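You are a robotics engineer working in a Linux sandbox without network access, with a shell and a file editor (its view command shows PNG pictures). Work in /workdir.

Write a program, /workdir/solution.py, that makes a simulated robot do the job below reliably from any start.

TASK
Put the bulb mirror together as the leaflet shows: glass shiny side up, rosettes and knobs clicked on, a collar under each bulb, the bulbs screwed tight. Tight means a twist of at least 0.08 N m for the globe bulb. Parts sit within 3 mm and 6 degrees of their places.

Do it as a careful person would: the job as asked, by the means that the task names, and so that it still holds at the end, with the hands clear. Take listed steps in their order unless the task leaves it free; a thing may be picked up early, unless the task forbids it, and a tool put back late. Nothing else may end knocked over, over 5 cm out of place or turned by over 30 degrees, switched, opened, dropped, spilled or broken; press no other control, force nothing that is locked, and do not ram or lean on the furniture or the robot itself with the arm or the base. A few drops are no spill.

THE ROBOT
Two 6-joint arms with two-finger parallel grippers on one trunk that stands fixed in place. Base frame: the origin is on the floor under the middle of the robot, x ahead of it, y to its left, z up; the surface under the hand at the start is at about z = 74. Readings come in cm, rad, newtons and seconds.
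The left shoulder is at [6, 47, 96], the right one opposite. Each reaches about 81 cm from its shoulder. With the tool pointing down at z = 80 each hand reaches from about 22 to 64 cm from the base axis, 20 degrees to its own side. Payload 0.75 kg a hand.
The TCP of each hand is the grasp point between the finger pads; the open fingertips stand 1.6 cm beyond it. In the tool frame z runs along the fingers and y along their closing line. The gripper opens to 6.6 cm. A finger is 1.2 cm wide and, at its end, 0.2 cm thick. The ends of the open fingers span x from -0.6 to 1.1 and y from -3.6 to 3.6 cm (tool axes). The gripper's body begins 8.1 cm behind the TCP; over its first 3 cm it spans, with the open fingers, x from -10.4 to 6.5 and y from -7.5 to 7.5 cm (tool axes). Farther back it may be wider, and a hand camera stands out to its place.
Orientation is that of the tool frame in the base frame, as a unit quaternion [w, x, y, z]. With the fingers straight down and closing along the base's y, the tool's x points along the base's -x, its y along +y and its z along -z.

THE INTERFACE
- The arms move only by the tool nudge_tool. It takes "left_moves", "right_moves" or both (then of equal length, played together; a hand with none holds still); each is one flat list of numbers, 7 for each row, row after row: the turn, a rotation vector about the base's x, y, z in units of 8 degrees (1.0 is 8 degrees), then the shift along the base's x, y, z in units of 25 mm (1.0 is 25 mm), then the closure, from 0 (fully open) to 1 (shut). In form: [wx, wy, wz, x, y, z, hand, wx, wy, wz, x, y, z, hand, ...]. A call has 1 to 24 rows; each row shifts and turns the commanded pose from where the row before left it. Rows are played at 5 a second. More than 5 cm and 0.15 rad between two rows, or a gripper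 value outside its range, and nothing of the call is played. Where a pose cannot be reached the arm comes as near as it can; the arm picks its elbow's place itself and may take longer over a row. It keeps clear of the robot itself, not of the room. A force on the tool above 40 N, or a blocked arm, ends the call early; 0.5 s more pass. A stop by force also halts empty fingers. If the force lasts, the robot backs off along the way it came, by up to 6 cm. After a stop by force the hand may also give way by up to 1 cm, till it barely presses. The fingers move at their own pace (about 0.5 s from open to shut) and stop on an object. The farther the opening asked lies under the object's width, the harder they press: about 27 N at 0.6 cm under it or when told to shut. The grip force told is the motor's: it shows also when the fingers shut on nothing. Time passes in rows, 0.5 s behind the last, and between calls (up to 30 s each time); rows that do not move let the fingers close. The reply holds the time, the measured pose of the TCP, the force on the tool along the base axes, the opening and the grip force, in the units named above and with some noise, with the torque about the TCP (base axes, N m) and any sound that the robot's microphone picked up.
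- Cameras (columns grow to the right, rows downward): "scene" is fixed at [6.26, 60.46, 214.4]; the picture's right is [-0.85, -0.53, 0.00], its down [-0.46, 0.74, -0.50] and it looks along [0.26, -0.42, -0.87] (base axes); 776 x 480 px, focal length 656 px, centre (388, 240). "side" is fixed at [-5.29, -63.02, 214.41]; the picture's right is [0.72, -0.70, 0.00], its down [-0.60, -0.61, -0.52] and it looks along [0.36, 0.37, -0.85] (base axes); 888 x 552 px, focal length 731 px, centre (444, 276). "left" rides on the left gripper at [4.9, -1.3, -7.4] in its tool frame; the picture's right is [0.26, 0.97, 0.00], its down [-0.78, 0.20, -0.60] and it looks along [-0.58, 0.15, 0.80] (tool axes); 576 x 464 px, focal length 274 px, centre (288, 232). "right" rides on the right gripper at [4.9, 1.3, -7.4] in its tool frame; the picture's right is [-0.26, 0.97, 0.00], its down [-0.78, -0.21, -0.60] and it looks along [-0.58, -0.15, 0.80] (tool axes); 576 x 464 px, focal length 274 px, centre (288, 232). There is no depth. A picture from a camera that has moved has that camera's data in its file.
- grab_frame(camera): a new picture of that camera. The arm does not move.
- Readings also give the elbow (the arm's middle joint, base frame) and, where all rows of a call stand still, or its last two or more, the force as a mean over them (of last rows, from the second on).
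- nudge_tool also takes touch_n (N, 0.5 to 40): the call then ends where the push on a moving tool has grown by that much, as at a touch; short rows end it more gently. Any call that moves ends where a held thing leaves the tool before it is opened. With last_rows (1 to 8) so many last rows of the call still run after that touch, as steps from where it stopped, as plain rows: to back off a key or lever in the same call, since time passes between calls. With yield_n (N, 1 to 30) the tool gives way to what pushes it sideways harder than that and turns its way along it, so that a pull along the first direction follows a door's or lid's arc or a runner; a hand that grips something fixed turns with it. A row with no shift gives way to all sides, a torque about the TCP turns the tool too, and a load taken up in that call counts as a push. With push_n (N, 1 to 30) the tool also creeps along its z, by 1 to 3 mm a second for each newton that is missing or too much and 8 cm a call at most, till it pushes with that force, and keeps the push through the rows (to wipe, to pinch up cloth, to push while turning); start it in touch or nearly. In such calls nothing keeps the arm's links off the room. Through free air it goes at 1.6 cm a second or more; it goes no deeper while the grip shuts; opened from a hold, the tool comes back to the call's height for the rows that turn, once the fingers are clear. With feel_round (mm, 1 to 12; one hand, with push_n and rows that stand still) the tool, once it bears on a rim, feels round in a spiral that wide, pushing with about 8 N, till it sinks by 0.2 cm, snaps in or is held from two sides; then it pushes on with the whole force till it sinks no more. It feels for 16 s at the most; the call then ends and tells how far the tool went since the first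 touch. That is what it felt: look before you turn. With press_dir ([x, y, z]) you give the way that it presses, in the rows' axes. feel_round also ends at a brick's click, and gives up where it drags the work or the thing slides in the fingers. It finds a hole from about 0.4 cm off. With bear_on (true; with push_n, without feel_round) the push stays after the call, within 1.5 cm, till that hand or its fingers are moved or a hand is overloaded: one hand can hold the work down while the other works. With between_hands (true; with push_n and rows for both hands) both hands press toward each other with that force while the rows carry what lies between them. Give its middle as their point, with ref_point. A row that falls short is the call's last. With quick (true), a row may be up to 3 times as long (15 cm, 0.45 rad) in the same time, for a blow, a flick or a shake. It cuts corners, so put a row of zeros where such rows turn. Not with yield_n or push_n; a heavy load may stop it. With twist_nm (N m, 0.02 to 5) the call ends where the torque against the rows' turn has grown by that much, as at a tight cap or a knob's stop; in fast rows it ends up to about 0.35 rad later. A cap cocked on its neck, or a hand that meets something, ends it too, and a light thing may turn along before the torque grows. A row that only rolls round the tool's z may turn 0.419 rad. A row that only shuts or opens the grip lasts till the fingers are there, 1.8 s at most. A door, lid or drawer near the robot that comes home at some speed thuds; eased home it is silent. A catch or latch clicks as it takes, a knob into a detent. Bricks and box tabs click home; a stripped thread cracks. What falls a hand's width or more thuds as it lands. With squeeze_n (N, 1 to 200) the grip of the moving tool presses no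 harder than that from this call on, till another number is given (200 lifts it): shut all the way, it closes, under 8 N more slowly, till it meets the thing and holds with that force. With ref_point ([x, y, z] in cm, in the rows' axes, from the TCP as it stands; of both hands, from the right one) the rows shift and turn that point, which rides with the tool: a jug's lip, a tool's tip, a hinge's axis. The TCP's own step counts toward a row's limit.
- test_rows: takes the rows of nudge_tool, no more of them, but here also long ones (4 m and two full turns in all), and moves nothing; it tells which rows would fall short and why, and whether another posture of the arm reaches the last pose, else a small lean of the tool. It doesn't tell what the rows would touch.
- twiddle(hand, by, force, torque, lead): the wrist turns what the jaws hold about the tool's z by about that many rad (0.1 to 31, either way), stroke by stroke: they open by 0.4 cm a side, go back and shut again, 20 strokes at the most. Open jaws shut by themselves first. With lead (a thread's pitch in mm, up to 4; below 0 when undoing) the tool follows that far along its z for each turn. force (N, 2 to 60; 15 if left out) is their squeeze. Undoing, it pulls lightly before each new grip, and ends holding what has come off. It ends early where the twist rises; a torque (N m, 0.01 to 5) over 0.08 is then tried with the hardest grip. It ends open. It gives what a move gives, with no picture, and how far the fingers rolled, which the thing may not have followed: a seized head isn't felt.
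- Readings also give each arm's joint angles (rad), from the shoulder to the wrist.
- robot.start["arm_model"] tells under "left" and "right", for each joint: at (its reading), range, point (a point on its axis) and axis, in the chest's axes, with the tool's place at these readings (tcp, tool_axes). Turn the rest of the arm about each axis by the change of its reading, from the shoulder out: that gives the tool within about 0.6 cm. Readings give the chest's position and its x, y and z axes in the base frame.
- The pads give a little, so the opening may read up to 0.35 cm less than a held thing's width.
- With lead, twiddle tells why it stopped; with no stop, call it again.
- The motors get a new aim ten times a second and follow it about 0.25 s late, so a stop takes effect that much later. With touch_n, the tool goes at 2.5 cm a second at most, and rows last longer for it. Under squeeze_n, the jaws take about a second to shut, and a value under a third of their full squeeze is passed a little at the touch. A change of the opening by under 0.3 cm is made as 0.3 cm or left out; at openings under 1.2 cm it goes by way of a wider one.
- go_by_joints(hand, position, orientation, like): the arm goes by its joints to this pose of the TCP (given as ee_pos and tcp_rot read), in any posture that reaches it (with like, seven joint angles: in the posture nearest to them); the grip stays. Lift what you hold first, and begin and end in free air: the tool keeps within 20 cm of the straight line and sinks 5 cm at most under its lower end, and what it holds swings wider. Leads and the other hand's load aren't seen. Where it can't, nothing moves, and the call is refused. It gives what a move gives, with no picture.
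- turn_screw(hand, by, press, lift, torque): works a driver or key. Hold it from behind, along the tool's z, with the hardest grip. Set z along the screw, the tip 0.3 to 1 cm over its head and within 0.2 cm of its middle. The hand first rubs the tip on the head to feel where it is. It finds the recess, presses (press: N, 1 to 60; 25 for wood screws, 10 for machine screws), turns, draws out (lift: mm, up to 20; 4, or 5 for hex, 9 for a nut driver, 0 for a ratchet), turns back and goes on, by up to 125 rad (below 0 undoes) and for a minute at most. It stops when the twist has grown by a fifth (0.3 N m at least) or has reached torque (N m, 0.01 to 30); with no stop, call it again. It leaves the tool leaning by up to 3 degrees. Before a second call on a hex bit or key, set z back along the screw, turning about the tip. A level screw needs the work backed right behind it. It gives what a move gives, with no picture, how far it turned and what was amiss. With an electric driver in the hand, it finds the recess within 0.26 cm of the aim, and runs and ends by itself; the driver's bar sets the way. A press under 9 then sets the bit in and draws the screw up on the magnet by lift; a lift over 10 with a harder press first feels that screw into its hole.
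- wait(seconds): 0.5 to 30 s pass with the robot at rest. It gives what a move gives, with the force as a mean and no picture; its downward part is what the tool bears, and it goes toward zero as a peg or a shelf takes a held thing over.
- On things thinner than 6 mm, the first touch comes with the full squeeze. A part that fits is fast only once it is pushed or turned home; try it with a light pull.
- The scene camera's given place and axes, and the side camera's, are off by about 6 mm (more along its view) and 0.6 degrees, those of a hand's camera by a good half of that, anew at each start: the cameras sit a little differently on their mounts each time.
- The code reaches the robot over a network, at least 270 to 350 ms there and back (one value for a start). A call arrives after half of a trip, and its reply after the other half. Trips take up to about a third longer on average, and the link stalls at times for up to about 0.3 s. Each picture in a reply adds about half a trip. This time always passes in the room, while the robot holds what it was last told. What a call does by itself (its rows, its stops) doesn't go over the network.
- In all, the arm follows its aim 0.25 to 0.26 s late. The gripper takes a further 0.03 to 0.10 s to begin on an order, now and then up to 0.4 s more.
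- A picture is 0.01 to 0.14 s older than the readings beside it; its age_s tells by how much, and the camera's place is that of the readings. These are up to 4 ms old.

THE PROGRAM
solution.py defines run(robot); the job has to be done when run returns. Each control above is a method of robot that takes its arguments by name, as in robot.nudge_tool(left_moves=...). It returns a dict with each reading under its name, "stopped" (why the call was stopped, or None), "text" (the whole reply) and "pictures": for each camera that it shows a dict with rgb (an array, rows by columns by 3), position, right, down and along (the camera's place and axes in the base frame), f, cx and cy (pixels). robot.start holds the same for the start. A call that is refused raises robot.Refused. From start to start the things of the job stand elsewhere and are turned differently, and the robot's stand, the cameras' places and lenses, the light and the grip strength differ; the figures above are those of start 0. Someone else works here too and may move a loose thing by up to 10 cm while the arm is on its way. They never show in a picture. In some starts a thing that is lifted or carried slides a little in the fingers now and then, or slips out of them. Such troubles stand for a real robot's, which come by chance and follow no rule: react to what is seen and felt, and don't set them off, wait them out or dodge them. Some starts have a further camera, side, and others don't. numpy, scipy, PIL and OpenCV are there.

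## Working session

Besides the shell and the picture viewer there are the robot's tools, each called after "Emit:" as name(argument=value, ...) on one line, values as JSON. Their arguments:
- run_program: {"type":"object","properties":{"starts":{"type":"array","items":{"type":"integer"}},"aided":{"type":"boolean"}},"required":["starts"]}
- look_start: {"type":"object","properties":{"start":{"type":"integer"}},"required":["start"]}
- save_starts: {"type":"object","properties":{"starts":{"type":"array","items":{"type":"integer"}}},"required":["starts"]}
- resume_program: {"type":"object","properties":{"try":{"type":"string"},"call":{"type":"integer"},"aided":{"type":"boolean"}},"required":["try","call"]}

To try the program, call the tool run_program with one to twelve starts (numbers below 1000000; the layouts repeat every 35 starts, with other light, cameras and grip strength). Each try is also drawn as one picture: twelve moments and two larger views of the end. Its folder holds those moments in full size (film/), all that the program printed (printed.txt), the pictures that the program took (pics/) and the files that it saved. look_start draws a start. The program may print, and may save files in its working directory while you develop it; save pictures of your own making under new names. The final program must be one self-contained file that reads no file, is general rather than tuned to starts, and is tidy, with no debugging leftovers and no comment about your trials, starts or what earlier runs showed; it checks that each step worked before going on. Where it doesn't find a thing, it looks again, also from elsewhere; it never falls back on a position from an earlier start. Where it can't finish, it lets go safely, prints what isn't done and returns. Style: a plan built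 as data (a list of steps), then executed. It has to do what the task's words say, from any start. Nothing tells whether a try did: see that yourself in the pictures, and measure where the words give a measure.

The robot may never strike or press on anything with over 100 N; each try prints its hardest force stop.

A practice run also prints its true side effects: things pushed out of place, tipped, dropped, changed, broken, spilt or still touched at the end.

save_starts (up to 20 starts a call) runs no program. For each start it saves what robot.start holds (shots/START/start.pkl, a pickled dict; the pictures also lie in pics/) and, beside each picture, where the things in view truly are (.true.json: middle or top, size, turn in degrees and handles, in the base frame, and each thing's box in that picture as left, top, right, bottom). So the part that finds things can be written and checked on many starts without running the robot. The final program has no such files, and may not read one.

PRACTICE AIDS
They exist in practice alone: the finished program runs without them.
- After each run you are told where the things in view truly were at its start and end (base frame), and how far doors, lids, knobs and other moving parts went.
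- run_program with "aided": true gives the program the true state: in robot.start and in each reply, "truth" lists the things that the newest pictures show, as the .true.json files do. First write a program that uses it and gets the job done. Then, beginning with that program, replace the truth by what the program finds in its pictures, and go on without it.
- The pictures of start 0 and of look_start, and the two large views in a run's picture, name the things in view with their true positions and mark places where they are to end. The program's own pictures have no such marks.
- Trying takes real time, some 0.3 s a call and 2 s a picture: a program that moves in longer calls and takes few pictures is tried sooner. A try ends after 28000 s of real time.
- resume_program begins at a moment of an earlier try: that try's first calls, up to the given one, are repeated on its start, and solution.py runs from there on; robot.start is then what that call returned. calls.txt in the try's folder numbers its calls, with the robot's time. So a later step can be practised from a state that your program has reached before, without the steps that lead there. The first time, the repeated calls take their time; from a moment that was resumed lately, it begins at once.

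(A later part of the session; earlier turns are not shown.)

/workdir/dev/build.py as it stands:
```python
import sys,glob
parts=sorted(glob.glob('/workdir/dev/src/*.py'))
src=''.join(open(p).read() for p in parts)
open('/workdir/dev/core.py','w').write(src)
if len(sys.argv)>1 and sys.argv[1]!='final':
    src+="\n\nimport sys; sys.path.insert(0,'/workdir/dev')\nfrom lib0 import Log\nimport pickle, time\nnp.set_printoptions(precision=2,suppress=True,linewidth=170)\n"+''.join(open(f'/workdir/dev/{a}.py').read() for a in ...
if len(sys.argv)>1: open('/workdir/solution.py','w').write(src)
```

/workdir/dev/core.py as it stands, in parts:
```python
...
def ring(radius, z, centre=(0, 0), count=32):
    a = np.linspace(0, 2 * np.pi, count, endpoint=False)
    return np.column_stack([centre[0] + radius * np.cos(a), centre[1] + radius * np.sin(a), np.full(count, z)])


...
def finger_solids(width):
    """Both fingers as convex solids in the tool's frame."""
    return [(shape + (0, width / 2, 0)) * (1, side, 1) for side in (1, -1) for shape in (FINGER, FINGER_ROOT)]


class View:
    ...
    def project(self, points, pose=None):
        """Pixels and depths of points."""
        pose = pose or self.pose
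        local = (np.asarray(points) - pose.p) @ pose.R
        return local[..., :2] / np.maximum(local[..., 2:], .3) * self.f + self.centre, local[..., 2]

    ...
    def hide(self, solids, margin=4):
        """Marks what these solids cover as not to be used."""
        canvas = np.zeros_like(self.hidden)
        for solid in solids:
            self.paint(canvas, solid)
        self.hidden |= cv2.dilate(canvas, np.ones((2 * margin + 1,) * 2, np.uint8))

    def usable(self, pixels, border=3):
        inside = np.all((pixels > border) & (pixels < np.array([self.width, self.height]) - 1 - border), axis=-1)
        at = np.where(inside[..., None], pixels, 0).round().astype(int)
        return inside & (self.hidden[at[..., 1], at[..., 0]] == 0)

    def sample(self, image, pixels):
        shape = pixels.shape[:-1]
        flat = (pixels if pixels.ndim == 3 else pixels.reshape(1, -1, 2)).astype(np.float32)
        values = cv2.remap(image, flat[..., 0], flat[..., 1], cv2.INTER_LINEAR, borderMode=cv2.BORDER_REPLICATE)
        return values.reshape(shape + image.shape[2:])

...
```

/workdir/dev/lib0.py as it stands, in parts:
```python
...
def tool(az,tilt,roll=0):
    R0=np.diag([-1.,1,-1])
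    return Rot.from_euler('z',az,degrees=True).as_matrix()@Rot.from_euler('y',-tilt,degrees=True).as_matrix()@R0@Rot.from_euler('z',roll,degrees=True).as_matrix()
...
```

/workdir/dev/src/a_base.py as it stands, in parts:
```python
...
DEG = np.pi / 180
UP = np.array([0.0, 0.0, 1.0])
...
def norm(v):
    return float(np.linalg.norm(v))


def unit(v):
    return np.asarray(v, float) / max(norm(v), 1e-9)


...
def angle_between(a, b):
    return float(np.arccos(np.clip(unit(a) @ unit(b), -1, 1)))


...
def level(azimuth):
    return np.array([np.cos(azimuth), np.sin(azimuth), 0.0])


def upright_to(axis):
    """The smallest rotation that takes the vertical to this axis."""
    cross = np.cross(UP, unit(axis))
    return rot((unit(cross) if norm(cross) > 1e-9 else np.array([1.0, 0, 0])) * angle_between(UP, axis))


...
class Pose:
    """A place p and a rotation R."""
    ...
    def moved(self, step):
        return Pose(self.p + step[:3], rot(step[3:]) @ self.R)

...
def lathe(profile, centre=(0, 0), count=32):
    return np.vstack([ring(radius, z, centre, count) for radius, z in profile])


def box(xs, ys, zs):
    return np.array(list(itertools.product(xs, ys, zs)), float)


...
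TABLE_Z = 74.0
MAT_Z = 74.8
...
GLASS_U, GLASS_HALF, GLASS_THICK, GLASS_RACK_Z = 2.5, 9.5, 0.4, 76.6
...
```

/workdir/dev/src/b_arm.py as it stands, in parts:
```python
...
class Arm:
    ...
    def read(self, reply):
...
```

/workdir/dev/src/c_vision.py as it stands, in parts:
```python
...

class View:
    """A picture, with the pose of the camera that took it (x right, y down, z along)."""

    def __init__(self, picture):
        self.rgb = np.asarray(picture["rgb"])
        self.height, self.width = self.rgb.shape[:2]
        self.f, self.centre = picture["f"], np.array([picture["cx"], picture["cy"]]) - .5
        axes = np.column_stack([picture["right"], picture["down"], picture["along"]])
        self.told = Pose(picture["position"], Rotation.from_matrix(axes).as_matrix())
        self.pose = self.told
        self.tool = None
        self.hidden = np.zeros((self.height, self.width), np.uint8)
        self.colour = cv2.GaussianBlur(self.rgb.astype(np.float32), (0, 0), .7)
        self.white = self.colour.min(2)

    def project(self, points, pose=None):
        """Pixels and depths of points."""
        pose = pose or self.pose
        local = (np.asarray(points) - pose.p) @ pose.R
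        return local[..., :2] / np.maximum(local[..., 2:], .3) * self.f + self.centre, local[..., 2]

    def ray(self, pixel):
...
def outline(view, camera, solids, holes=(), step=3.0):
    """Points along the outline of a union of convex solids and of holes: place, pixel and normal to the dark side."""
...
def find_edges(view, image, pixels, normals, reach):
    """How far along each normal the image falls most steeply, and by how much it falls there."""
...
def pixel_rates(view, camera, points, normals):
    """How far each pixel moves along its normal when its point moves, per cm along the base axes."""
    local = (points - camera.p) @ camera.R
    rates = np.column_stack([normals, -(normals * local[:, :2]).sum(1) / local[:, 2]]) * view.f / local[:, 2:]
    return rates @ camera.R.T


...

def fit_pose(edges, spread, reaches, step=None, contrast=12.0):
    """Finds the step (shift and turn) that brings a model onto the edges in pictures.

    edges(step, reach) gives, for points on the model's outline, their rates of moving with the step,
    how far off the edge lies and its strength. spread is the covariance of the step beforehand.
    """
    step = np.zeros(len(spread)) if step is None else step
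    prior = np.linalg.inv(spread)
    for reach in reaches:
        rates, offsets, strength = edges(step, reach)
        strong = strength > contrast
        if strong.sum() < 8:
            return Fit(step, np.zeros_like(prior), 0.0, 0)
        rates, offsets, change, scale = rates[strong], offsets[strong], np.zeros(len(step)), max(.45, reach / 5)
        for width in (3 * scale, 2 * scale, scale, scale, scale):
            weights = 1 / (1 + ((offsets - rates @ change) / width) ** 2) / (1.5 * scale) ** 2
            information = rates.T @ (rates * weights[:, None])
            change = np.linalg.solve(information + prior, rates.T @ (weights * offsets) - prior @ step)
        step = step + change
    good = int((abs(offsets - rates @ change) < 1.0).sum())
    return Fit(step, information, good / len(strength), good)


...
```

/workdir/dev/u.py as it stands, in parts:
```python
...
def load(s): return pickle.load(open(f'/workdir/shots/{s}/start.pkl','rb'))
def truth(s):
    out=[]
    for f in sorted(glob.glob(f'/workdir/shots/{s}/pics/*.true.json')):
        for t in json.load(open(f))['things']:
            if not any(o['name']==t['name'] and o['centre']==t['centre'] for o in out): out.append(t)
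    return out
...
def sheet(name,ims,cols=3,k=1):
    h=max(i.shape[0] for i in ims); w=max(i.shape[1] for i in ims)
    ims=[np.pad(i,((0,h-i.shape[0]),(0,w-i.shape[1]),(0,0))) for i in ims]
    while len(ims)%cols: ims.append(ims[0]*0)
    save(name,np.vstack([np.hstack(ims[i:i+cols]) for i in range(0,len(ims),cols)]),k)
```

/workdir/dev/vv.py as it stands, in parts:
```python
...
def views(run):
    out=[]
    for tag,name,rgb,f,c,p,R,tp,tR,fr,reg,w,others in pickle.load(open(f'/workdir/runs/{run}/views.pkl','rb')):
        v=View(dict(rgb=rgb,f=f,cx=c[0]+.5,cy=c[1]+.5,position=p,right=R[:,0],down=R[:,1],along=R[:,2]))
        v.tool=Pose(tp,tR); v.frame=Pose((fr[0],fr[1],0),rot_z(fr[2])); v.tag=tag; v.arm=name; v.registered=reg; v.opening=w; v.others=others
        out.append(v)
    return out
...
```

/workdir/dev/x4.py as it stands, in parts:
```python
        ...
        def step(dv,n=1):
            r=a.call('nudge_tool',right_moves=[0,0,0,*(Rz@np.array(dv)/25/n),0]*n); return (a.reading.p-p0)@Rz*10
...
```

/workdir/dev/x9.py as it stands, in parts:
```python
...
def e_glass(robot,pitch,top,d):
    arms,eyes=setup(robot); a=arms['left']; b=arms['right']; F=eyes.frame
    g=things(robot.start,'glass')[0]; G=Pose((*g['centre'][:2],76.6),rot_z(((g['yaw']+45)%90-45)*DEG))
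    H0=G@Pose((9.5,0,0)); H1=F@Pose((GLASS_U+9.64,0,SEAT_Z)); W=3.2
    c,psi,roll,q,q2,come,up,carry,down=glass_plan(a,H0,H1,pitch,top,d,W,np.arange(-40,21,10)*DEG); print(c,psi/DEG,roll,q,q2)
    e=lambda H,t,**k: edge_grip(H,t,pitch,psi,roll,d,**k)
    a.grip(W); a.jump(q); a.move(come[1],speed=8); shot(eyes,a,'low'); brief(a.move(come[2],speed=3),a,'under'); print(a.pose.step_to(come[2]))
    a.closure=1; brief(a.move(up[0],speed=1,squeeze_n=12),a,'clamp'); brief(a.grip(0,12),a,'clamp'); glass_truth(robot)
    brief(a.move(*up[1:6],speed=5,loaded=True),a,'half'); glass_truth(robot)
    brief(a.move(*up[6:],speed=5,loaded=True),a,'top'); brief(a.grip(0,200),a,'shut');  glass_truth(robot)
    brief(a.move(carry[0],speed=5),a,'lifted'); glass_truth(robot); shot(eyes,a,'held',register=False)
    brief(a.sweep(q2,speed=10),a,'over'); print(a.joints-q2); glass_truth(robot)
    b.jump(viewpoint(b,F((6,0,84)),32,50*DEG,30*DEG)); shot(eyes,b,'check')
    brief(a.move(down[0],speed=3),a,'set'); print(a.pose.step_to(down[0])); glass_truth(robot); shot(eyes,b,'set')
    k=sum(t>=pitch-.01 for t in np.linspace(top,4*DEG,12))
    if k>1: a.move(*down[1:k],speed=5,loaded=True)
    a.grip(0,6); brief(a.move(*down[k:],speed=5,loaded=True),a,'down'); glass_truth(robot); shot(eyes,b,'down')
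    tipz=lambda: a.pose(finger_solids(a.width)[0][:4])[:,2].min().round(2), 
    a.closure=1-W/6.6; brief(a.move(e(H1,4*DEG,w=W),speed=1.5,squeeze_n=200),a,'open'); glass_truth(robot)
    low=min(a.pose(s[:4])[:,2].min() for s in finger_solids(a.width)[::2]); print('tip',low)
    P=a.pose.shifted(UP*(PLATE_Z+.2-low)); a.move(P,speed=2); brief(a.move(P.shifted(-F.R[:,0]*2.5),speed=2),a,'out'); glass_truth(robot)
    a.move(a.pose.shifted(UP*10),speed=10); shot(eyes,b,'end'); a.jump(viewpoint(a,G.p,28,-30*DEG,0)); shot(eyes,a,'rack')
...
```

```bash
cd /workdir; sed -i 's/np.arange(-40,21,10)\*DEG); print/np.arange(-30,1,10)*DEG); print/' dev/x9.py; python3 dev/build.py x0 x2 x9
```

```text
(no output)
```

Emit:
run_program(starts=[391,426,461], aided=true)

```text
start 391: the program ran to its end; ended at 87 s after 58 calls; force stops 0; side effects: vanity glass is still touched; picture: runs/016_start391/film.png
truly, at the start (base frame, cm): bulb mirror frame middle [45.0, 4.3, 76.8], turned -90.0 degrees; square looking glass middle [50.5, 36.3, 76.8], turned -90.0 degrees; bulb collar middle [40.8, -20.9, 75.9], turned -90.0 degrees; bulb collar middle [36.8, -27.5, 75.9], turned -42.0 degrees; bulb collar middle [41.6, -35.3, 75.9], turned 82.0 degrees; bulb collar middle [28.5, -19.8, 75.7], turned 37.0 degrees; bulb collar middle [28.3, -27.1, 75.6], turned 74.0 degrees; bulb collar middle [31.4, -34.9, 75.9], turned 48.0 degrees; globe bulb middle [66.2, -35.5, 75.7], turned -163.0 degrees; globe bulb middle [62.3, -38.3, 75.7], turned -10.0 degrees; globe bulb middle [71.2, -22.4, 75.7], turned -31.0 degrees; globe bulb middle [49.8, -20.9, 78.6], turned -90.0 degrees; globe bulb middle [49.8, -27.5, 78.6], turned -90.0 degrees; globe bulb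 middle [49.8, -34.1, 78.6], turned -90.0 degrees; corner rosette middle [36.4, 44.6, 75.5], turned 21.0 degrees; corner rosette middle [37.4, 38.9, 75.5], turned -90.0 degrees
truly, at the end (base frame, cm): bulb mirror frame middle [45.0, 4.3, 76.8], turned -90.0 degrees; square looking glass middle [50.2, 4.4, 87.8], turned -91.0 degrees; bulb collar middle [40.8, -20.9, 75.9], turned -90.0 degrees; bulb collar middle [36.8, -27.5, 75.9], turned -42.0 degrees; bulb collar middle [41.6, -35.3, 75.9], turned 82.0 degrees; bulb collar middle [28.5, -19.8, 75.7], turned 37.0 degrees; bulb collar middle [28.3, -27.1, 75.6], turned 74.0 degrees; bulb collar middle [31.4, -34.9, 75.9], turned 48.0 degrees; globe bulb middle [66.2, -35.5, 75.7], turned -163.0 degrees; globe bulb middle [62.3, -38.3, 75.7], turned -10.0 degrees; globe bulb middle [71.2, -22.4, 75.7], turned -31.0 degrees; globe bulb middle [49.8, -20.9, 78.6], turned -90.0 degrees; globe bulb middle [49.8, -27.5, 78.6], turned -90.0 degrees; globe bulb middle [49.8, -34.1, 78.6], turned -90.0 degrees; corner rosette middle [36.4, 44.6, 75.5], turned 21.0 degrees; corner rosette middle [37.4, 38.9, 75.5], turned -90.0 degrees
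left [343, 271, 330, 415, 475, 352]
right [292, 283, 289, 368, 464, 431]
11.233659109319985 0.0 1.5707963267948966 [-0.51  0.05  2.56  2.03  0.4  -0.85] [-1.07  0.54  1.35  0.83  1.    0.14]
under [-2.6  0.7  1.2] w 3.2 0.2  
[ 0.09  0.11  0.04  0.   -0.    0.  ]
clamp [ 0.5 -1.4  1.2] w 1.7 10.1  
clamp [ 1.38 -0.14  1.64] w 1.66 10.5  
    glass [51.0, 36.3, 76.8] -90.0 0 [76.6, 77.0] frame [45.0, 4.3, 76.8] -90.0
half [ 0.6 -0.3 -1.9] w 0.82 10.3  
    glass [51.4, 36.4, 79.5] -91.0 23 [75.4, 83.5] frame [45.0, 4.3, 76.8] -90.0
top [-0.2  0.  -5.1] w 0.42 11.4  
shut [-0.49 -0.58 -5.24] w 0.37 27.0  
    glass [53.2, 36.5, 82.3] -91.0 47 [75.1, 89.6] frame [45.0, 4.3, 76.8] -90.0
lifted [ 0.2  0.4 -6.1] w 0.37 27.1  
    glass [53.0, 36.7, 87.0] -90.0 47 [79.7, 94.3] frame [45.0, 4.3, 76.8] -90.0
over [-2.7  5.2 -4.1] w 0.37 27.2  
[ 0.   -0.    0.01 -0.01 -0.    0.  ]
    glass [50.2, 4.4, 87.8] -91.0 47 [80.6, 95.1] frame [45.0, 4.3, 76.8] -90.0
Traceback (most recent call last):
  File "solution.py", line 853, in run
    try: EXP[START%1000//35 if START>=35 else 0](robot)
         ~~~~~~~~~~~~~~~~~~~~~~~~~~~~~~~~~~~~~~~^^^^^^^
  File "solution.py", line 909, in <lambda>
    EXP={11:lambda r:e_glass(r,45*DEG,45*DEG,1.6),12:lambda r:e_glass(r,45*DEG,60*DEG,1.3),13:lambda r:e_glass(r,50*DEG,50*DEG,1.9)}
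                     ~~~~~~~^^^^^^^^^^^^^^^^^^^^^
  File "solution.py", line 899, in e_glass
    b.jump(viewpoint(b,F((6,0,84)),32,50*DEG,30*DEG)); shot(eyes,b,'check')
    ~~~~~~^^^^^^^^^^^^^^^^^^^^^^^^^^^^^^^^^^^^^^^^^^^
  File "solution.py", line 341, in jump
    self.call("go_by_joints", hand=self.name, position=pose.p.tolist(), like=like.tolist(),
    ~~~~~~~~~^^^^^^^^^^^^^^^^^^^^^^^^^^^^^^^^^^^^^^^^^^^^^^^^^^^^^^^^^^^^^^^^^^^^^^^^^^^^^^
  File "solution.py", line 244, in call
    reply = getattr(self.robot, control)(**options)
  File "/workdir/dev/lib0.py", line 17, in f
    r=getattr(s.r,n)(**k); s.put(n,k,r); return r
Refused: it found no way there; nothing moved

start 426: the program ran to its end; ended at 120 s after 77 calls; force stops 1, the hardest at 40 N; side effects: none; picture: runs/016_start426/film.png
truly, at the start (base frame, cm): bulb mirror frame middle [45.0, 4.3, 76.8], turned -90.0 degrees; square looking glass middle [50.5, 36.3, 76.8], turned -90.0 degrees; bulb collar middle [40.8, -20.9, 75.9], turned -90.0 degrees; bulb collar middle [36.8, -27.5, 75.9], turned -42.0 degrees; bulb collar middle [41.6, -35.3, 75.9], turned 82.0 degrees; bulb collar middle [28.5, -19.8, 75.7], turned 37.0 degrees; bulb collar middle [28.3, -27.1, 75.6], turned 74.0 degrees; bulb collar middle [31.4, -34.9, 75.9], turned 48.0 degrees; globe bulb middle [66.2, -35.5, 75.7], turned -163.0 degrees; globe bulb middle [62.3, -38.3, 75.7], turned -10.0 degrees; globe bulb middle [71.2, -22.4, 75.7], turned -31.0 degrees; globe bulb middle [49.8, -20.9, 78.6], turned -90.0 degrees; globe bulb middle [49.8, -27.5, 78.6], turned -90.0 degrees; globe bulb middle [49.8, -34.1, 78.6], turned -90.0 degrees; corner rosette middle [36.4, 44.6, 75.5], turned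 21.0 degrees; corner rosette middle [37.4, 38.9, 75.5], turned -90.0 degrees
truly, at the end (base frame, cm): bulb mirror frame middle [45.4, 4.1, 76.8], turned -89.0 degrees; square looking glass middle [47.9, 4.2, 78.6], turned -90.0 degrees; bulb collar middle [40.8, -20.9, 75.9], turned -90.0 degrees; bulb collar middle [36.8, -27.5, 75.9], turned -42.0 degrees; bulb collar middle [41.6, -35.3, 75.9], turned 82.0 degrees; bulb collar middle [28.5, -19.8, 75.7], turned 37.0 degrees; bulb collar middle [28.3, -27.1, 75.6], turned 74.0 degrees; bulb collar middle [31.4, -34.9, 75.9], turned 48.0 degrees; globe bulb middle [66.2, -35.5, 75.7], turned -163.0 degrees; globe bulb middle [62.3, -38.3, 75.7], turned -10.0 degrees; globe bulb middle [71.2, -22.4, 75.7], turned -31.0 degrees; globe bulb middle [49.8, -20.9, 78.6], turned -90.0 degrees; globe bulb middle [49.8, -27.5, 78.6], turned -90.0 degrees; globe bulb middle [49.8, -34.1, 78.6], turned -90.0 degrees; corner rosette middle [36.4, 44.6, 75.5], turned 21.0 degrees; corner rosette middle [37.4, 38.9, 75.5], turned -90.0 degrees
left [319, 309, 329, 401, 491, 394]
right [298, 266, 301, 420, 461, 347]
15.66028796812013 0.0 1.5707963267948966 [-0.51  0.04  2.56  2.01  0.4  -0.83] [-0.94  0.66  0.91  0.43  1.27  0.58]
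under [-2.9  0.8  2.4] w 3.18 0.1  
[ 0.1   0.17  0.2  -0.   -0.01  0.01]
clamp [2.3 0.9 1.2] w 1.68 9.9  
clamp [ 2.15 -0.09  0.01] w 1.68 10.6  
    glass [50.7, 36.3, 76.8] -90.0 0 [76.6, 77.1] frame [45.0, 4.3, 76.8] -90.0
half [ 0.2 -0.3 -3.4] w 0.59 23.8  
    glass [51.5, 36.4, 80.5] -91.0 31 [75.3, 85.7] frame [45.0, 4.3, 76.8] -90.0
top [-3.1  1.3 -3.7] w 0.45 12.2  
shut [-3.64  1.09 -3.64] w 0.35 33.1  
    glass [54.9, 36.8, 84.1] -90.0 61 [75.6, 92.7] frame [45.0, 4.3, 76.8] -90.0
lifted [ 1.2  0.1 -6.2] w 0.35 33.0  
    glass [54.9, 36.7, 89.1] -90.0 62 [80.5, 97.7] frame [45.0, 4.3, 76.8] -90.0
over [-4.2  6.9 -5.6] w 0.35 32.8  
[ 0.    0.01 -0.01 -0.01  0.01  0.01]
    glass [52.2, 4.2, 89.4] -91.0 61 [80.8, 98.0] frame [45.0, 4.3, 76.8] -90.0
set [-2.2 -1.2  8.5] w 0.38 32.7  
[ 0.16  0.32 -0.63  0.01  0.02  0.  ]
    glass [52.2, 4.0, 86.9] -90.0 60 [78.4, 95.5] frame [45.0, 4.3, 76.8] -90.0
down [ 0.  -0.9 -0.1] w 1.08 6.8 stopped in row 15 (left hand): the force on the tool passed its limit at 40 N (the readings are from after the stop) (hand on the other arm); the commanded pose is now the measured one ['stops so far: 1, the hardest at 40 N', 'stopped in row 15 (left hand): the force on the tool passed its limit at 40 N (the readings are from after the stop) (hand on the other arm); the commanded pose is now the measured one']
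    glass [49.0, 4.3, 82.8] -90.0 27 [78.4, 87.3] frame [45.4, 4.1, 76.8] -89.0
open [ 0.5  1.  -0.2] w 3.22 0.1  ['stops so far: 1, the hardest at 40 N']
    glass [47.9, 4.2, 79.3] -90.0 4 [78.4, 80.2] frame [45.4, 4.1, 76.8] -89.0
tip 79.12454806786394
out [ 1.2 -4.2 -2.2] w 3.18 0.1  ['stops so far: 1, the hardest at 40 N']
    glass [47.9, 4.2, 78.6] -90.0 0 [78.4, 78.8] frame [45.4, 4.1, 76.8] -89.0

start 461: the program ran to its end; ended at 117 s after 76 calls; force stops 0; side effects: none; picture: runs/016_start461/film.png
truly, at the start (base frame, cm): bulb mirror frame middle [45.0, 4.3, 76.8], turned -90.0 degrees; square looking glass middle [50.5, 36.3, 76.8], turned -90.0 degrees; bulb collar middle [40.8, -20.9, 75.9], turned -90.0 degrees; bulb collar middle [36.8, -27.5, 75.9], turned -42.0 degrees; bulb collar middle [41.6, -35.3, 75.9], turned 82.0 degrees; bulb collar middle [28.5, -19.8, 75.7], turned 37.0 degrees; bulb collar middle [28.3, -27.1, 75.6], turned 74.0 degrees; bulb collar middle [31.4, -34.9, 75.9], turned 48.0 degrees; globe bulb middle [66.2, -35.5, 75.7], turned -163.0 degrees; globe bulb middle [62.3, -38.3, 75.7], turned -10.0 degrees; globe bulb middle [71.2, -22.4, 75.7], turned -31.0 degrees; globe bulb middle [49.8, -20.9, 78.6], turned -90.0 degrees; globe bulb middle [49.8, -27.5, 78.6], turned -90.0 degrees; globe bulb middle [49.8, -34.1, 78.6], turned -90.0 degrees; corner rosette middle [36.4, 44.6, 75.5], turned 21.0 degrees; corner rosette middle [37.4, 38.9, 75.5], turned -90.0 degrees
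truly, at the end (base frame, cm): bulb mirror frame middle [45.2, 4.2, 76.8], turned -90.0 degrees; square looking glass middle [47.6, 4.4, 78.8], turned -90.0 degrees; bulb collar middle [40.8, -20.9, 75.9], turned -90.0 degrees; bulb collar middle [36.8, -27.5, 75.9], turned -42.0 degrees; bulb collar middle [41.6, -35.3, 75.9], turned 82.0 degrees; bulb collar middle [28.5, -19.8, 75.7], turned 37.0 degrees; bulb collar middle [28.3, -27.1, 75.6], turned 74.0 degrees; bulb collar middle [31.4, -34.9, 75.9], turned 48.0 degrees; globe bulb middle [66.2, -35.5, 75.7], turned -163.0 degrees; globe bulb middle [62.3, -38.3, 75.7], turned -10.0 degrees; globe bulb middle [71.2, -22.4, 75.7], turned -31.0 degrees; globe bulb middle [49.8, -20.9, 78.6], turned -90.0 degrees; globe bulb middle [49.8, -27.5, 78.6], turned -90.0 degrees; globe bulb middle [49.8, -34.1, 78.6], turned -90.0 degrees; corner rosette middle [36.3, 44.6, 75.5], turned 21.0 degrees; corner rosette middle [37.2, 39.0, 75.5], turned -90.0 degrees
left [316, 272, 329, 402, 466, 359]
right [299, 280, 306, 399, 498, 385]
12.588752633493078 0.0 1.5707963267948966 [-0.48  0.05  2.5   1.73  0.31 -0.53] [-1.02  0.56  1.23  0.68  1.06  0.31]
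under [-1.9 -0.7  1.9] w 3.2 0.1  
[ 0.12 -0.13  0.12 -0.   -0.    0.  ]
clamp [-1.9  2.1  2.6] w 2.65 10.0  
clamp [-1.78  1.53  0.92] w 2.65 9.9  
    glass [50.6, 36.2, 76.8] -89.0 0 [76.6, 77.0] frame [45.0, 4.3, 76.8] -90.0
half [ 2.  -0.8 -3.6] w 1.05 10.0  
    glass [51.3, 36.2, 80.0] -90.0 27 [75.5, 84.5] frame [45.0, 4.3, 76.8] -90.0
top [-3.8  1.2 -3.4] w 0.45 12.7  
shut [-2.75  0.94 -2.4 ] w 0.35 32.7  
    glass [53.7, 36.5, 83.3] -90.0 51 [75.6, 90.9] frame [45.0, 4.3, 76.8] -90.0
lifted [-0.5  0.8 -6.6] w 0.35 32.9  
    glass [53.6, 36.4, 88.1] -89.0 52 [80.4, 95.7] frame [45.0, 4.3, 76.8] -90.0
over [-3.   5.  -4.2] w 0.35 33.0  
[ 0.   -0.01  0.01 -0.01 -0.    0.01]
    glass [50.5, 4.2, 88.8] -90.0 52 [81.2, 96.3] frame [45.0, 4.3, 76.8] -90.0
set [ 0.2 -1.  -1. ] w 0.35 33.4  
[-0.1   0.36 -0.33  0.01  0.01  0.01]
    glass [51.0, 3.7, 86.1] -90.0 50 [78.5, 93.7] frame [45.0, 4.3, 76.8] -90.0
down [ 1.   9.7 28.7] w 2.12 7.9  
    glass [48.4, 4.3, 82.1] -90.0 21 [78.4, 85.7] frame [45.1, 4.2, 76.8] -90.0
open [ 0.3 -1.4 -0.1] w 3.23 0.5  
    glass [47.6, 4.4, 79.1] -91.0 3 [78.4, 79.9] frame [45.2, 4.2, 76.8] -90.0
tip 78.30819140741276
out [ 2.3 -5.2 -1.7] w 3.2 0.0  
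    glass [47.6, 4.4, 78.8] -90.0 1 [78.4, 79.2] frame [45.2, 4.2, 76.8] -90.0
```

```bash
cd /workdir/dev; python3 -c "
from vv import *
V=views('016_start426')[12:]; print([v.tag for v in V])
W=views('016_start461')[12:]
sheet('a',[v.rgb for v in V]+[W[-2].rgb],4,.85)
"
```

```text
['low', 'held', 'check', 'set', 'down', 'end', 'rack']
```

View /workdir/v/a.png

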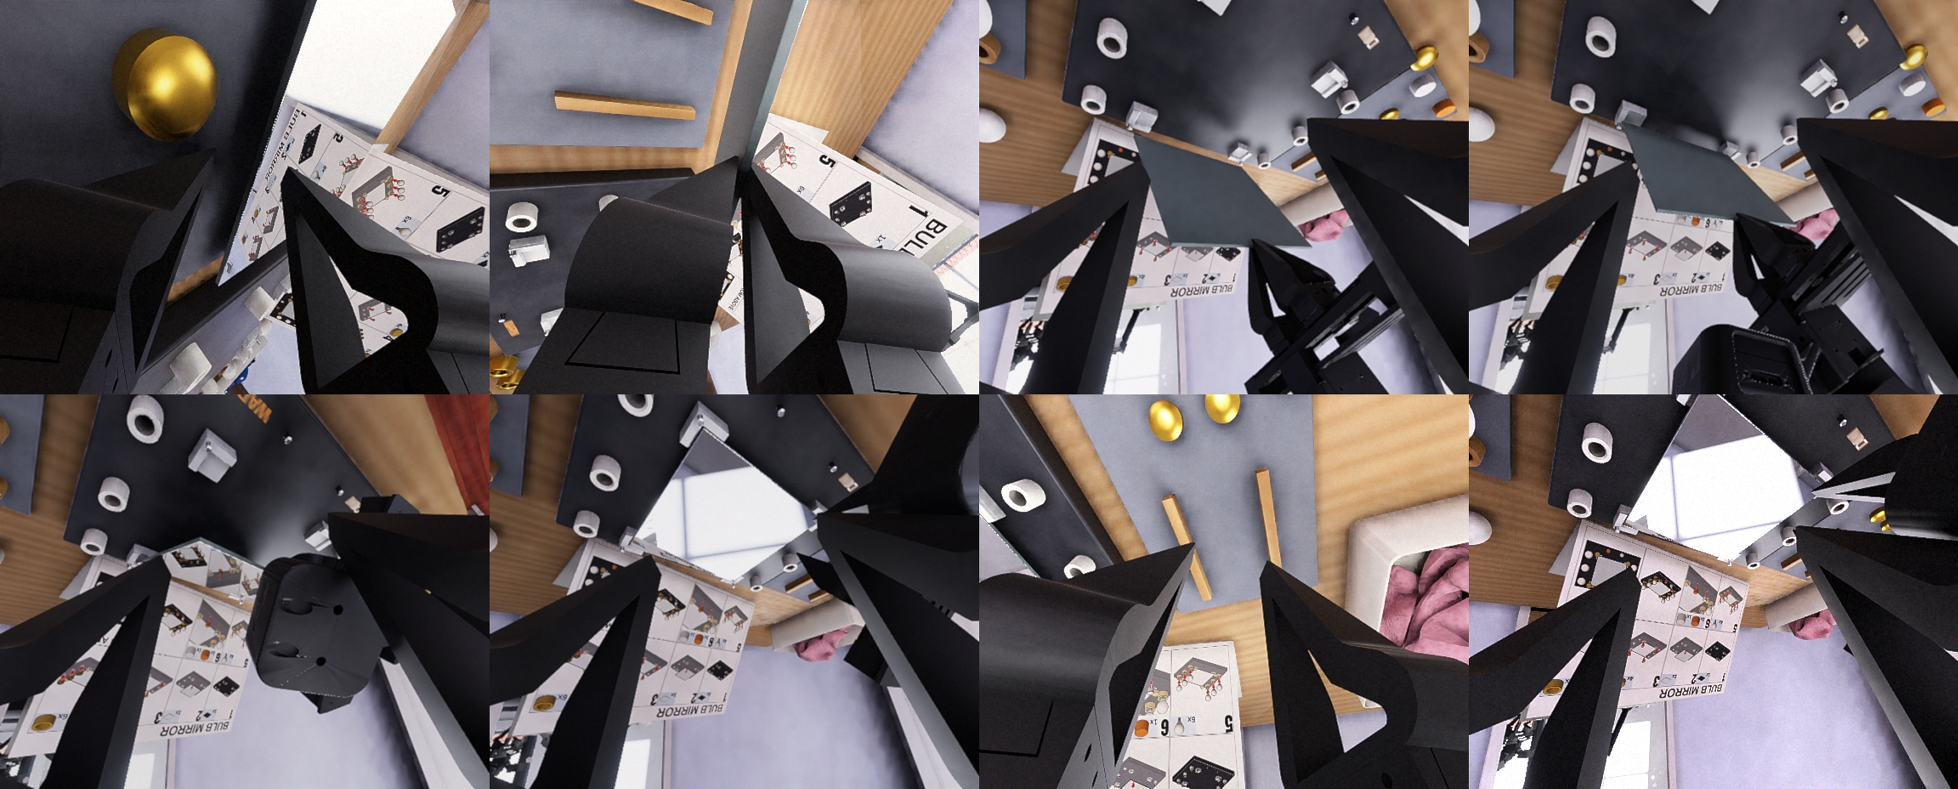

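```bash
cd /workdir/dev
cat > p1.py <<'EOF'
from vv import *
S=[350,352,354,358,359,360,361,365,366,370,384]
def feat(c):
    c=np.array(c,float); R,G,B=c.T
    return np.column_stack([(G-B)/(G+B+12),(R-G)/(R+G+12),c.min(1),c.max(1)])
for s in S:
    W=views(f'014_start{s}')[12:]; T=truth(s%35); F=W[-1].frame
    P={'ctop':[],'ros':[],'bulb':[],'wood':[],'mat':[],'plate':[]}
    for t in T:
        c=np.array(t['centre'])
        if 'collar' in t['name'] and t['tilt']<2: P['ctop']+=list(ring(1.75,77,c[:2],8))
        if 'ros' in t['name']: P['ros']+=list(ring(.9,76,c[:2],8))
        if 'globe' in t['name'] and t['tilt']<2: P['bulb']+=list(ring(1,80.2,c[:2],8))
    P['wood']=[F((u,v,74)) for u in (-20.5,) for v in range(-45,45,5)]+[F((33,v,74)) for v in range(-40,-24,3)]
    P['mat']=[F((u,v,74.8)) for u in (-8,0,8) for v in (-28.5,-35)]
    out=f'{s}'
    for k in ('ctop','ros','bulb','wood','mat'):
        C=[]
        for v in W:
            v.hide([v.tool(x) for x in finger_solids(6.6)]); px,d=v.project(np.array(P[k])); ok=v.usable(px)&(d>5)&(d<38)
            if ok.any(): C+=list(v.sample(v.colour,px[ok]))
        f=feat(C); lo,me,hi=np.percentile(f,(15,50,85),axis=0)
        out+=f' |{k} y{lo[0]:.2f}-{hi[0]:.2f} r{me[1]:.2f} m{lo[2]:.0f}-{hi[2]:.0f}'
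    print(out)
EOF
python3 p1.py
```

```text
350 |ctop y0.37-0.48 r0.13 m48-108 |ros y0.36-0.51 r0.13 m35-95 |bulb y-0.00-0.00 r0.00 m253-255 |wood y0.15-0.16 r0.15 m84-106 |mat y-0.07--0.05 r0.02 m88-129
352 |ctop y0.10-0.46 r0.11 m38-101 |ros y-0.00-0.45 r0.06 m40-98 |bulb y-0.01--0.00 r0.01 m225-254 |wood y0.14-0.17 r0.14 m70-95 |mat y-0.07--0.06 r0.01 m72-106
354 |ctop y0.25-0.49 r0.12 m20-74 |ros y0.39-0.49 r0.13 m41-95 |bulb y0.01-0.01 r0.02 m198-231 |wood y0.01-0.16 r0.13 m44-146 |mat y-0.06-0.36 r0.02 m43-172
358 |ctop y0.32-0.48 r0.08 m41-99 |ros y0.38-0.49 r0.13 m36-75 |bulb y-0.01-0.00 r-0.01 m228-237 |wood y0.14-0.16 r0.12 m81-95 |mat y-0.08-0.19 r0.01 m33-92
359 |ctop y0.35-0.50 r0.11 m38-98 |ros y0.32-0.50 r0.12 m40-118 |bulb y0.01-0.02 r0.02 m205-233 |wood y-0.00-0.17 r0.17 m24-78 |mat y-0.05-0.02 r0.03 m78-97
360 |ctop y0.33-0.47 r0.11 m47-117 |ros y0.38-0.50 r0.13 m38-100 |bulb y-0.02--0.00 r0.00 m233-254 |wood y0.13-0.16 r0.15 m85-113 |mat y-0.08--0.07 r0.01 m89-108
361 |ctop y0.27-0.45 r0.07 m55-111 |ros y0.36-0.50 r0.12 m35-99 |bulb y-0.02-0.00 r-0.01 m229-254 |wood y0.13-0.17 r0.11 m87-111 |mat y-0.08--0.02 r-0.02 m69-182
365 |ctop y0.33-0.48 r0.13 m43-91 |ros y0.32-0.48 r0.11 m40-110 |bulb y0.00-0.01 r0.02 m222-248 |wood y0.14-0.17 r0.15 m74-97 |mat y-0.08-0.01 r0.02 m55-82
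366 |ctop y0.32-0.48 r0.10 m44-105 |ros y0.40-0.50 r0.12 m40-90 |bulb y-0.01-0.00 r-0.00 m221-255 |wood y0.14-0.16 r0.12 m83-117 |mat y-0.06-0.27 r-0.00 m65-106
370 |ctop y0.26-0.44 r0.07 m43-96 |ros y0.20-0.46 r0.12 m40-111 |bulb y-0.02--0.01 r-0.02 m207-239 |wood y0.13-0.15 r0.12 m75-101 |mat y-0.09--0.04 r-0.04 m73-101
384 |ctop y0.37-0.49 r0.12 m44-96 |ros y0.33-0.49 r0.11 m41-116 |bulb y0.01-0.02 r0.02 m227-249 |wood y0.17-0.19 r0.16 m72-104 |mat y-0.04--0.04 r0.03 m82-108
```

```bash
cd /workdir/dev; python3 - <<'EOF'
s=open('src/a_base.py').read()
s+='''RACK_RAILS = [box((-5.7, 5.7), (y - .5, y + .5), (MAT_Z, GLASS_RACK_Z)) for y in (-4.8, 4.8)]
GLOBE_Z, GLOBE_R, THREAD_PITCH = 5.45, 2.25, .3


class Kind:
    """A turned part: convex pieces given as (radius, height) profiles, and the shade in which it stands out."""

    def __init__(self, name, shade, pieces, middle, grip_z):
        self.name, self.shade, self.grip_z = name, shade, grip_z
        self.solids = [lathe(piece) for piece in pieces]
        self.radius, self.height = np.vstack(pieces).max(0)
        self.middle = np.array([0, 0, middle])
        self.ball = self.radius if len(pieces) > 1 else (self.radius + np.hypot(self.radius, middle)) / 2


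GLOBE_PROFILE = [(GLOBE_R * np.cos(a), GLOBE_Z + GLOBE_R * np.sin(a)) for a in np.linspace(-90, 90, 17) * DEG]
BULB = Kind("bulb", "white", [GLOBE_PROFILE, [(.8, 2.05), (1.85, 4.2)], [(.25, 0), (.66, .5), (.68, 2.05)]], GLOBE_Z, GLOBE_Z)
COLLAR = Kind("collar", "gold", [[(2.05, 0), (2.05, 2.2)]], 1.1, 1.3)
ROSETTE = Kind("rosette", "gold", [[(1.5, 0), (1.5, .88), (1.1, 1.16), (.6, 1.34), (.1, 1.4)]], .65, .55)
WHITE_KNOB = Kind("white knob", "white", [[(1.42, 0), (1.42, 1.8)]], .9, .95)
ORANGE_KNOB = Kind("orange knob", "orange", [[(1.42, 0), (1.42, 1.8)]], .9, .95)
STAND = Kind("stand", "brown", [[(1.3, 0), (1.3, 1.6)]], .8, 0)


@dataclass(eq=False)
class Part:
    kind: Kind
    pose: Pose
    match: float = 0.0

    @property
    def centre(self):
        return self.pose(self.kind.middle)

    @property
    def axis(self):
        return self.pose.R[:, 2]

    @property
    def solids(self):
        return [self.pose(solid) for solid in self.kind.solids]


def part_at(kind, centre, axis=UP):
    return Part(kind, Pose(centre - unit(axis) * kind.middle[2], upright_to(axis)))
'''
open('src/a_base.py','w').write(s)
s=open('src/c_vision.py').read()
s=s.replace('''        self.white = self.colour.min(2)
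''','''        self.white = self.colour.min(2)
        red, green, blue = cv2.split(self.colour)
        yellow, warm = (green - blue) / (green + blue + 12), (red - green) / (red + green + 12)
        self.shades = {"white": self.white * ramp(yellow, .16, .06) * ramp(warm, .16, .06),
                       "gold": 160 * ramp(yellow, .17, .36) * ramp(warm, .3, .22),
                       "orange": 160 * ramp(yellow, .15, .35) * ramp(warm, .17, .26),
                       "brown": 160 * ramp(warm, .04, .16) * ramp(yellow, .45, .35)}
''')
s=s.replace('''class View:''','''def ramp(values, nought, one):
    return np.clip((values - nought) / (one - nought), 0, 1)


class View:''')
open('src/c_vision.py','w').write(s)
open('src/c_vision2.py','w').write('''

# ---------------------------------------------------------------- finding parts

def roundness(views, kind, centres):
    """How much the pictures look like a part of this kind at each of these centres, from 0 to 1."""
    angles = np.linspace(0, 2 * np.pi, 12, endpoint=False)
    total, weight = np.zeros(len(centres)), np.full(len(centres), .4)
    for view in views:
        pixels, depth = view.project(centres)
        seen = view.usable(pixels) & (depth > 5) & (depth < 45)
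        if not seen.any():
            continue
        offset = (pixels[seen] - view.centre) / view.f
        slant = np.sqrt(1 + (offset ** 2).sum(1))[:, None, None]
        around = np.column_stack([np.cos(angles), np.sin(angles)])[None]
        spokes = (around + offset[:, None] * (around * offset[:, None]).sum(2, keepdims=True) / (1 + slant)) \\
            * (kind.ball * view.f / depth[seen])[:, None, None]
        inner, outer = (pixels[seen, None] + spokes * share for share in (.72, 1.3))
        usable = view.usable(inner) & view.usable(outer)
        fall = view.sample(view.shades[kind.shade], inner) - view.sample(view.shades[kind.shade], outer)
        total[seen] += (np.clip(fall / 70, -.5, 1) * usable).mean(1)
        weight[seen] += usable.mean(1)
    return total / weight


def fit_part(views, guess, shift=.6, tilt=.3, reaches=(.55, .3, .15, .1), pieces=None, spread=None, wobble=.08):
    """Fits a part's outline to the pictures, each of which may be off by about wobble. Reaches are in cm."""
    kind, solids = guess.kind, guess.kind.solids[:pieces]
    views = [view for view in views if in_sight(view, guess.centre)]
    start = Pose(guess.centre, guess.pose.R)
    scales = [view.f / view.project(guess.centre)[1] for view in views]
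    covariance = np.diag(np.array([shift] * 3 + [tilt] * 3 + [wobble * s for s in scales for _ in "xy"]) ** 2)
    if spread is not None:
        covariance[:6, :6] = spread

    def edges(step, reach):
        pose, found = start.moved(step[:6]), []
        for i, view in enumerate(views):
            points, pixels, normals = outline(view, view.pose, [pose(solid - kind.middle) for solid in solids])
            if len(points):
                pixels, span = pixels + step[6 + 2 * i:8 + 2 * i], max(1.5, reach * scales[i])
                offsets, strength = find_edges(view, view.shades[kind.shade], pixels, normals, span)
                if reach < .2:
                    offsets = offsets + find_edges(view, view.colour, pixels + normals * offsets[:, None], normals, 1)[0]
                rates, own = pixel_rates(view, view.pose, points, normals), np.zeros((len(points), 2 * len(views)))
                own[:, 2 * i:2 * i + 2] = normals
                found.append((np.hstack([rates, np.cross(points - pose.p, rates), own]), offsets, strength))
        return [np.concatenate(column) for column in zip(*found)] or [np.zeros((0, len(step))), np.zeros(0), np.zeros(0)]

    fit = fit_pose(edges, covariance, reaches, contrast=18, pixels_per_reach=np.mean(scales or [1]))
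    pose = start.moved(fit.step[:6])
    part = part_at(kind, pose.p, pose.R[:, 2])
    part.match = fit.share * min(1, fit.count / 25) * min(1, filling(views, part) / .6)
    return part


def in_sight(view, point):
    pixel, depth = view.project(point)
    return 3 < depth < 50 and np.all(pixel > 0) and np.all(pixel < (view.width, view.height))


def filling(views, part):
    """The share of the part's inside that has its shade in the pictures."""
    points, values = part.pose(ring(.8 * part.kind.radius, part.kind.middle[2] * (1 if part.kind is BULB else 1.7))), []
    for view in views:
        pixels = view.project(points)[0]
        values += list(view.sample(view.shades[part.kind.shade], pixels)[view.usable(pixels)])
    return float(np.mean(ramp(np.array(values), 60, 130))) if values else 0.0


def bulb_axes(views, centre):
    """The likeliest axes of a bulb whose globe lies here."""
    if centre[2] > 79:
        return [UP]
    tilts = [t for t in np.arange(55, 116, 10) * DEG if centre[2] - GLOBE_Z * np.cos(t) > TABLE_Z - .3]
    azimuths = np.arange(0, 360, 8) * DEG
    axes = np.array([[level(a) * np.sin(t) + UP * np.cos(t) for a in azimuths] for t in tilts or [np.pi / 2]])
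    necks = centre - axes[:, :, None] * np.array([2.6, 3.0, 3.4, 4.0, 4.6])[:, None]
    score = np.zeros(axes.shape[:2])
    for view in (view for view in views if in_sight(view, centre)):
        rays = necks - view.pose.p
        beside = np.cross(rays, axes[:, :, None])
        beside *= np.array([2.2, 1.9, 1.6, 1.3, 1.3])[:, None] / np.linalg.norm(beside, axis=-1, keepdims=True)
        clear = np.linalg.norm(np.cross(rays, centre - view.pose.p), axis=-1) / np.linalg.norm(rays, axis=-1) > GLOBE_R
        middle, *sides = (view.project(points.reshape(-1, 5, 3))[0] for points in (necks, necks + beside, necks - beside))
        shade = view.shades["white"]
        fall = view.sample(shade, middle) - sum(view.sample(shade, side) for side in sides) / 2
        score += (np.clip(fall / 70, -1, 1) * view.usable(middle) * clear.reshape(-1, 5)).sum(1).reshape(score.shape)
    best = score.max(0)
    peaks = [i for i in np.argsort(-best) if best[i] >= best[np.arange(i - 3, i + 4) % len(best)].max()]
    return [axes[score[:, i].argmax(), i] for i in peaks[:3] if best[i] >= .5 * best.max() or i == peaks[0]]


def settle_on(views, kind, centre):
    """The best fit of a part near this centre."""
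    if kind is not BULB:
        return fit_part(views, part_at(kind, centre), tilt=.02 if kind is STAND else .25)
    globe = fit_part(views, part_at(kind, centre), shift=1.0, tilt=.01, reaches=(.6, .3), pieces=1)
    return max((fit_part(views, part_at(kind, globe.centre, axis), shift=.3, tilt=.02 if axis is UP else .2)
                for axis in bulb_axes(views, globe.centre)), key=lambda part: part.match)


def find_parts(views, kind, low, high, floors=(MAT_Z - .15,), most=8):
    """The parts of a kind that the pictures show between two corners on the table, best match first."""
    cell = .4
    xs, ys = np.arange(low[0], high[0], cell), np.arange(low[1], high[1], cell)
    heights = [floor + (GLOBE_R if kind is BULB else kind.middle[2]) for floor in floors]
    peaks = []
    for z in heights + ([MAT_Z + GLOBE_Z] if kind is BULB else []):
        grid = np.stack([*np.meshgrid(xs, ys, indexing="ij"), np.full((len(xs), len(ys)), z)], -1)
        votes = np.array([roundness(views, kind, rows.reshape(-1, 3)).reshape(rows.shape[:2])
                          for rows in np.array_split(grid, len(xs) // 60 + 1)], object)
        votes = np.vstack(list(votes)).astype(np.float32)
        tops = (votes >= cv2.dilate(votes, np.ones((7, 7)))) & (votes > .22)
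        peaks += zip(votes[tops], grid[tops])
    parts = []
    for _, centre in sorted(peaks, key=lambda peak: -peak[0])[:2 * most + 2]:
        if all(norm(centre - part.centre) > kind.radius for part in parts if part.match > .6):
            parts.append(settle_on(views, kind, centre))
    return distinct([part for part in parts if part.match > .3])


def distinct(parts):
    """Of parts that would overlap, keeps the one that matches best."""
    kept = []
    for part in sorted(parts, key=lambda part: -part.match):
        if all(norm(part.centre - other.centre) > .7 * (part.kind.radius + other.kind.radius) for other in kept):
            kept.append(part)
    return kept
''')
s=open('src/c_vision.py').read()
s=s.replace("def fit_pose(edges, spread, reaches, step=None, contrast=12.0):","def fit_pose(edges, spread, reaches, step=None, contrast=12.0, pixels_per_reach=1.0):").replace("max(.45, reach / 5)","max(.45, reach * pixels_per_reach / 5)")
open('src/c_vision.py','w').write(s)
EOF
sed -i 's/        votes = np.array(\[roundness(views, kind, rows.reshape(-1, 3)).reshape(rows.shape\[:2\])/        votes = np.vstack([roundness(views, kind, rows.reshape(-1, 3)).reshape(rows.shape[:2])/; s/for rows in np.array_split(grid, len(xs) \/\/ 60 + 1)\], object)/ for rows in np.array_split(grid, len(xs) \/\/ 60 + 1)]).astype(np.float32)/; /votes = np.vstack(list(votes))/d' src/c_vision2.py
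python3 build.py; cat > p2.py <<'EOF'
from vv import *
import sys,time
S=[350,352,354,358,359,360,361,365,366,370,384]
def survey(s):
    W=views(f'014_start{s}')[12:]
    for v in W: v.hide([v.tool(x) for x in finger_solids(6.6)])
    return W[:4],W[4:],W[-1].frame
if __name__=='__main__':
  ALL={}
  for s in S:
    L,R,F=survey(s); T=truth(s%35); t0=time.time(); out=f'{s}'; ALL[s]=[]
    for kind,V,lo,hi in [(k,R,(-23,-58),(34,-17)) for k in (COLLAR,BULB,STAND)]+[(k,L,(-23,17),(0,52)) for k in (ROSETTE,WHITE_KNOB,ORANGE_KNOB)]:
        P=find_parts(V,kind,F.p[:2]+lo,F.p[:2]+hi); out+=f'\n  {kind.name[:6]}:'; ALL[s]+=[(kind.name,p.pose.p,p.pose.R,p.match) for p in P]
        for p in P:
            c=p.pose((0,0,kind.height/2)); TT=[t for t in T if kind.name in t['name']]; out+=' %.2f'%p.match
            if TT:
                t=min(TT,key=lambda t:norm(t['centre']-c)); e=c-t['centre']
                if norm(e)<2: out+='(%.0f %.0f %.0f|%.0f)'%(*e*10,angle_between(p.axis,UP)/DEG-t['tilt'])
                elif kind is not ROSETTE: out+='(?)'
    if len(sys.argv)>1 or s in S[:5]: print(out,'%.1fs'%(time.time()-t0))
  pickle.dump(ALL,open('parts.pkl','wb'))
EOF
python3 p2.py
```

```text
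350
  collar: 0.85(2 -1 1|2) 0.80(2 -1 2|7) 0.74(2 -0 1|6) 0.74(2 -0 -1|3) 0.66(-1 0 0|-9) 0.52(3 -3 -9|16)
  bulb: 0.84(1 -0 2|3) 0.81(1 1 4|5) 0.81(-1 -0 4|1) 0.80(1 0 3|5) 0.80(1 0 3|0) 0.79(2 -0 1|-0) 0.41(?) 0.34(?)
  stand: 0.63 0.60 0.58 0.47 0.45 0.45 0.33 0.33 0.31 0.30
  rosett: 0.98(1 -1 -4|18) 0.87 0.85(2 2 -3|11) 0.80 0.72
  white : 0.78
  orange: 0.61 1.8s
352
  collar: 0.89(-3 1 -1|14) 0.88(-5 1 2|-1) 0.84(-5 1 -0|8) 0.81(-5 0 2|5) 0.79(-5 0 0|3) 0.69(-5 1 1|10)
  bulb: 0.90(-6 2 2|-2) 0.84(-6 1 2|-2) 0.84(-6 0 2|2) 0.81(-5 1 3|3) 0.79(-7 0 3|1) 0.76(-5 0 0|-6) 0.45(?) 0.31(?)
  stand: 0.57 0.54 0.51 0.48 0.47 0.38 0.32
  rosett: 0.86(-6 1 -2|13) 0.82(-7 2 -2|10) 0.80 0.77 0.74
  white : 0.86
  orange: 0.78 1.9s
354
  collar: 0.87(6 0 1|5) 0.84(6 2 0|10) 0.83(5 1 1|5) 0.80(6 1 0|8) 0.79(6 1 -0|7) 0.70(6 1 1|-3)
  bulb: 0.95(3 3 3|-2) 0.85(5 2 3|1) 0.82(6 3 2|-6) 0.81(4 1 2|1) 0.72(8 -2 -4|-12) 0.56(?) 0.41(?) 0.31(?)
  stand: 0.62 0.62 0.59 0.57 0.41
  rosett: 0.90(3 1 -1|10) 0.86 0.78 0.76(2 2 -2|6) 0.58
  white : 0.90 0.30
  orange: 0.87 1.4s
358
  collar: 0.94(2 -2 1|-1) 0.78(2 -2 -0|8) 0.77(3 -2 0|6) 0.76(3 -0 -1|11) 0.73(3 -1 -1|9) 0.71(3 -3 0|12)
  bulb: 0.91(1 -2 3|1) 0.88(2 -3 2|-3) 0.87(1 -2 3|2) 0.82(2 -5 7|14) 0.80(2 -3 2|5) 0.78(3 -3 1|-2) 0.31(?)
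  stand: 0.75 0.61 0.60 0.51 0.39 0.31
  rosett: 0.86(7 -2 -1|17) 0.85(5 -0 -3|10) 0.84 0.79 0.77
  white : 0.85 0.36 0.33
  orange: 0.71 1.1s
359
  collar: 0.89(1 0 2|-0) 0.84(2 0 2|3) 0.79(2 0 1|4) 0.79(2 0 0|3) 0.78(2 1 -1|10) 0.75(2 -0 1|5)
  bulb: 0.89(1 0 2|0) 0.83(0 0 3|1) 0.83(2 1 2|2) 0.82(1 -0 2|1) 0.77(3 1 2|5) 0.77(1 -0 3|5) 0.42(?) 0.33(?)
  stand: 0.57 0.53 0.52 0.46 0.39 0.36 0.33
  rosett: 0.87(2 0 -2|9) 0.81 0.76 0.69(3 1 -4|5) 0.56
  white : 0.93
  orange: 1.3s
```

```bash
cd /workdir/dev; cat > p3.py <<'EOF'
from p2 import *
import core
K={k.name:k for k in (COLLAR,BULB,STAND,ROSETTE,WHITE_KNOB,ORANGE_KNOB)}
def over(v,p,half=None,size=240,shade=False):
    pts=outline(v,v.pose,p.solids,step=4)[0]
    if shade:
        rgb=v.rgb; v.rgb=np.dstack([v.shades[p.kind.shade].astype(np.uint8)]*3)
    c,d=v.project(p.centre); h=(half or p.kind.radius*2.0)*v.f/d; k=size/(2*h)
    M=np.array([[k,0,size/2-k*c[0]],[0,k,size/2-k*c[1]]]); im=cv2.warpAffine(v.rgb,M,(size,size),flags=cv2.INTER_CUBIC)
    for q in v.project(pts)[0]*k+M[:,2]: cv2.circle(im,tuple((q*8).round().astype(int)),10,(0,255,255),-1,cv2.LINE_AA,3)
    if shade: v.rgb=rgb
    return im
if __name__=='__main__':
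    A=pickle.load(open('parts.pkl','rb')); ims=[]
    for s,name,i in ((359,'collar',1),(359,'rosette',0),(358,'rosette',0),(352,'orange knob',0),(359,'stand',0),(359,'bulb',0)):
        L,R,F=survey(s); n,p,Rr,m=[x for x in A[s] if x[0]==name][i]; P=Part(K[n],Pose(p,Rr))
        V=[v for v in (L if name[0] in 'rwo' else R) if in_sight(v,P.centre) and v.usable(v.project(P.centre)[0])]; V=(V*4)[:4]
        ims+=[over(v,P) for v in V]+[over(v,P,shade=True) for v in V]
    sheet('a',ims,8)
EOF
python3 p3.py
```

```text
(no output)
```

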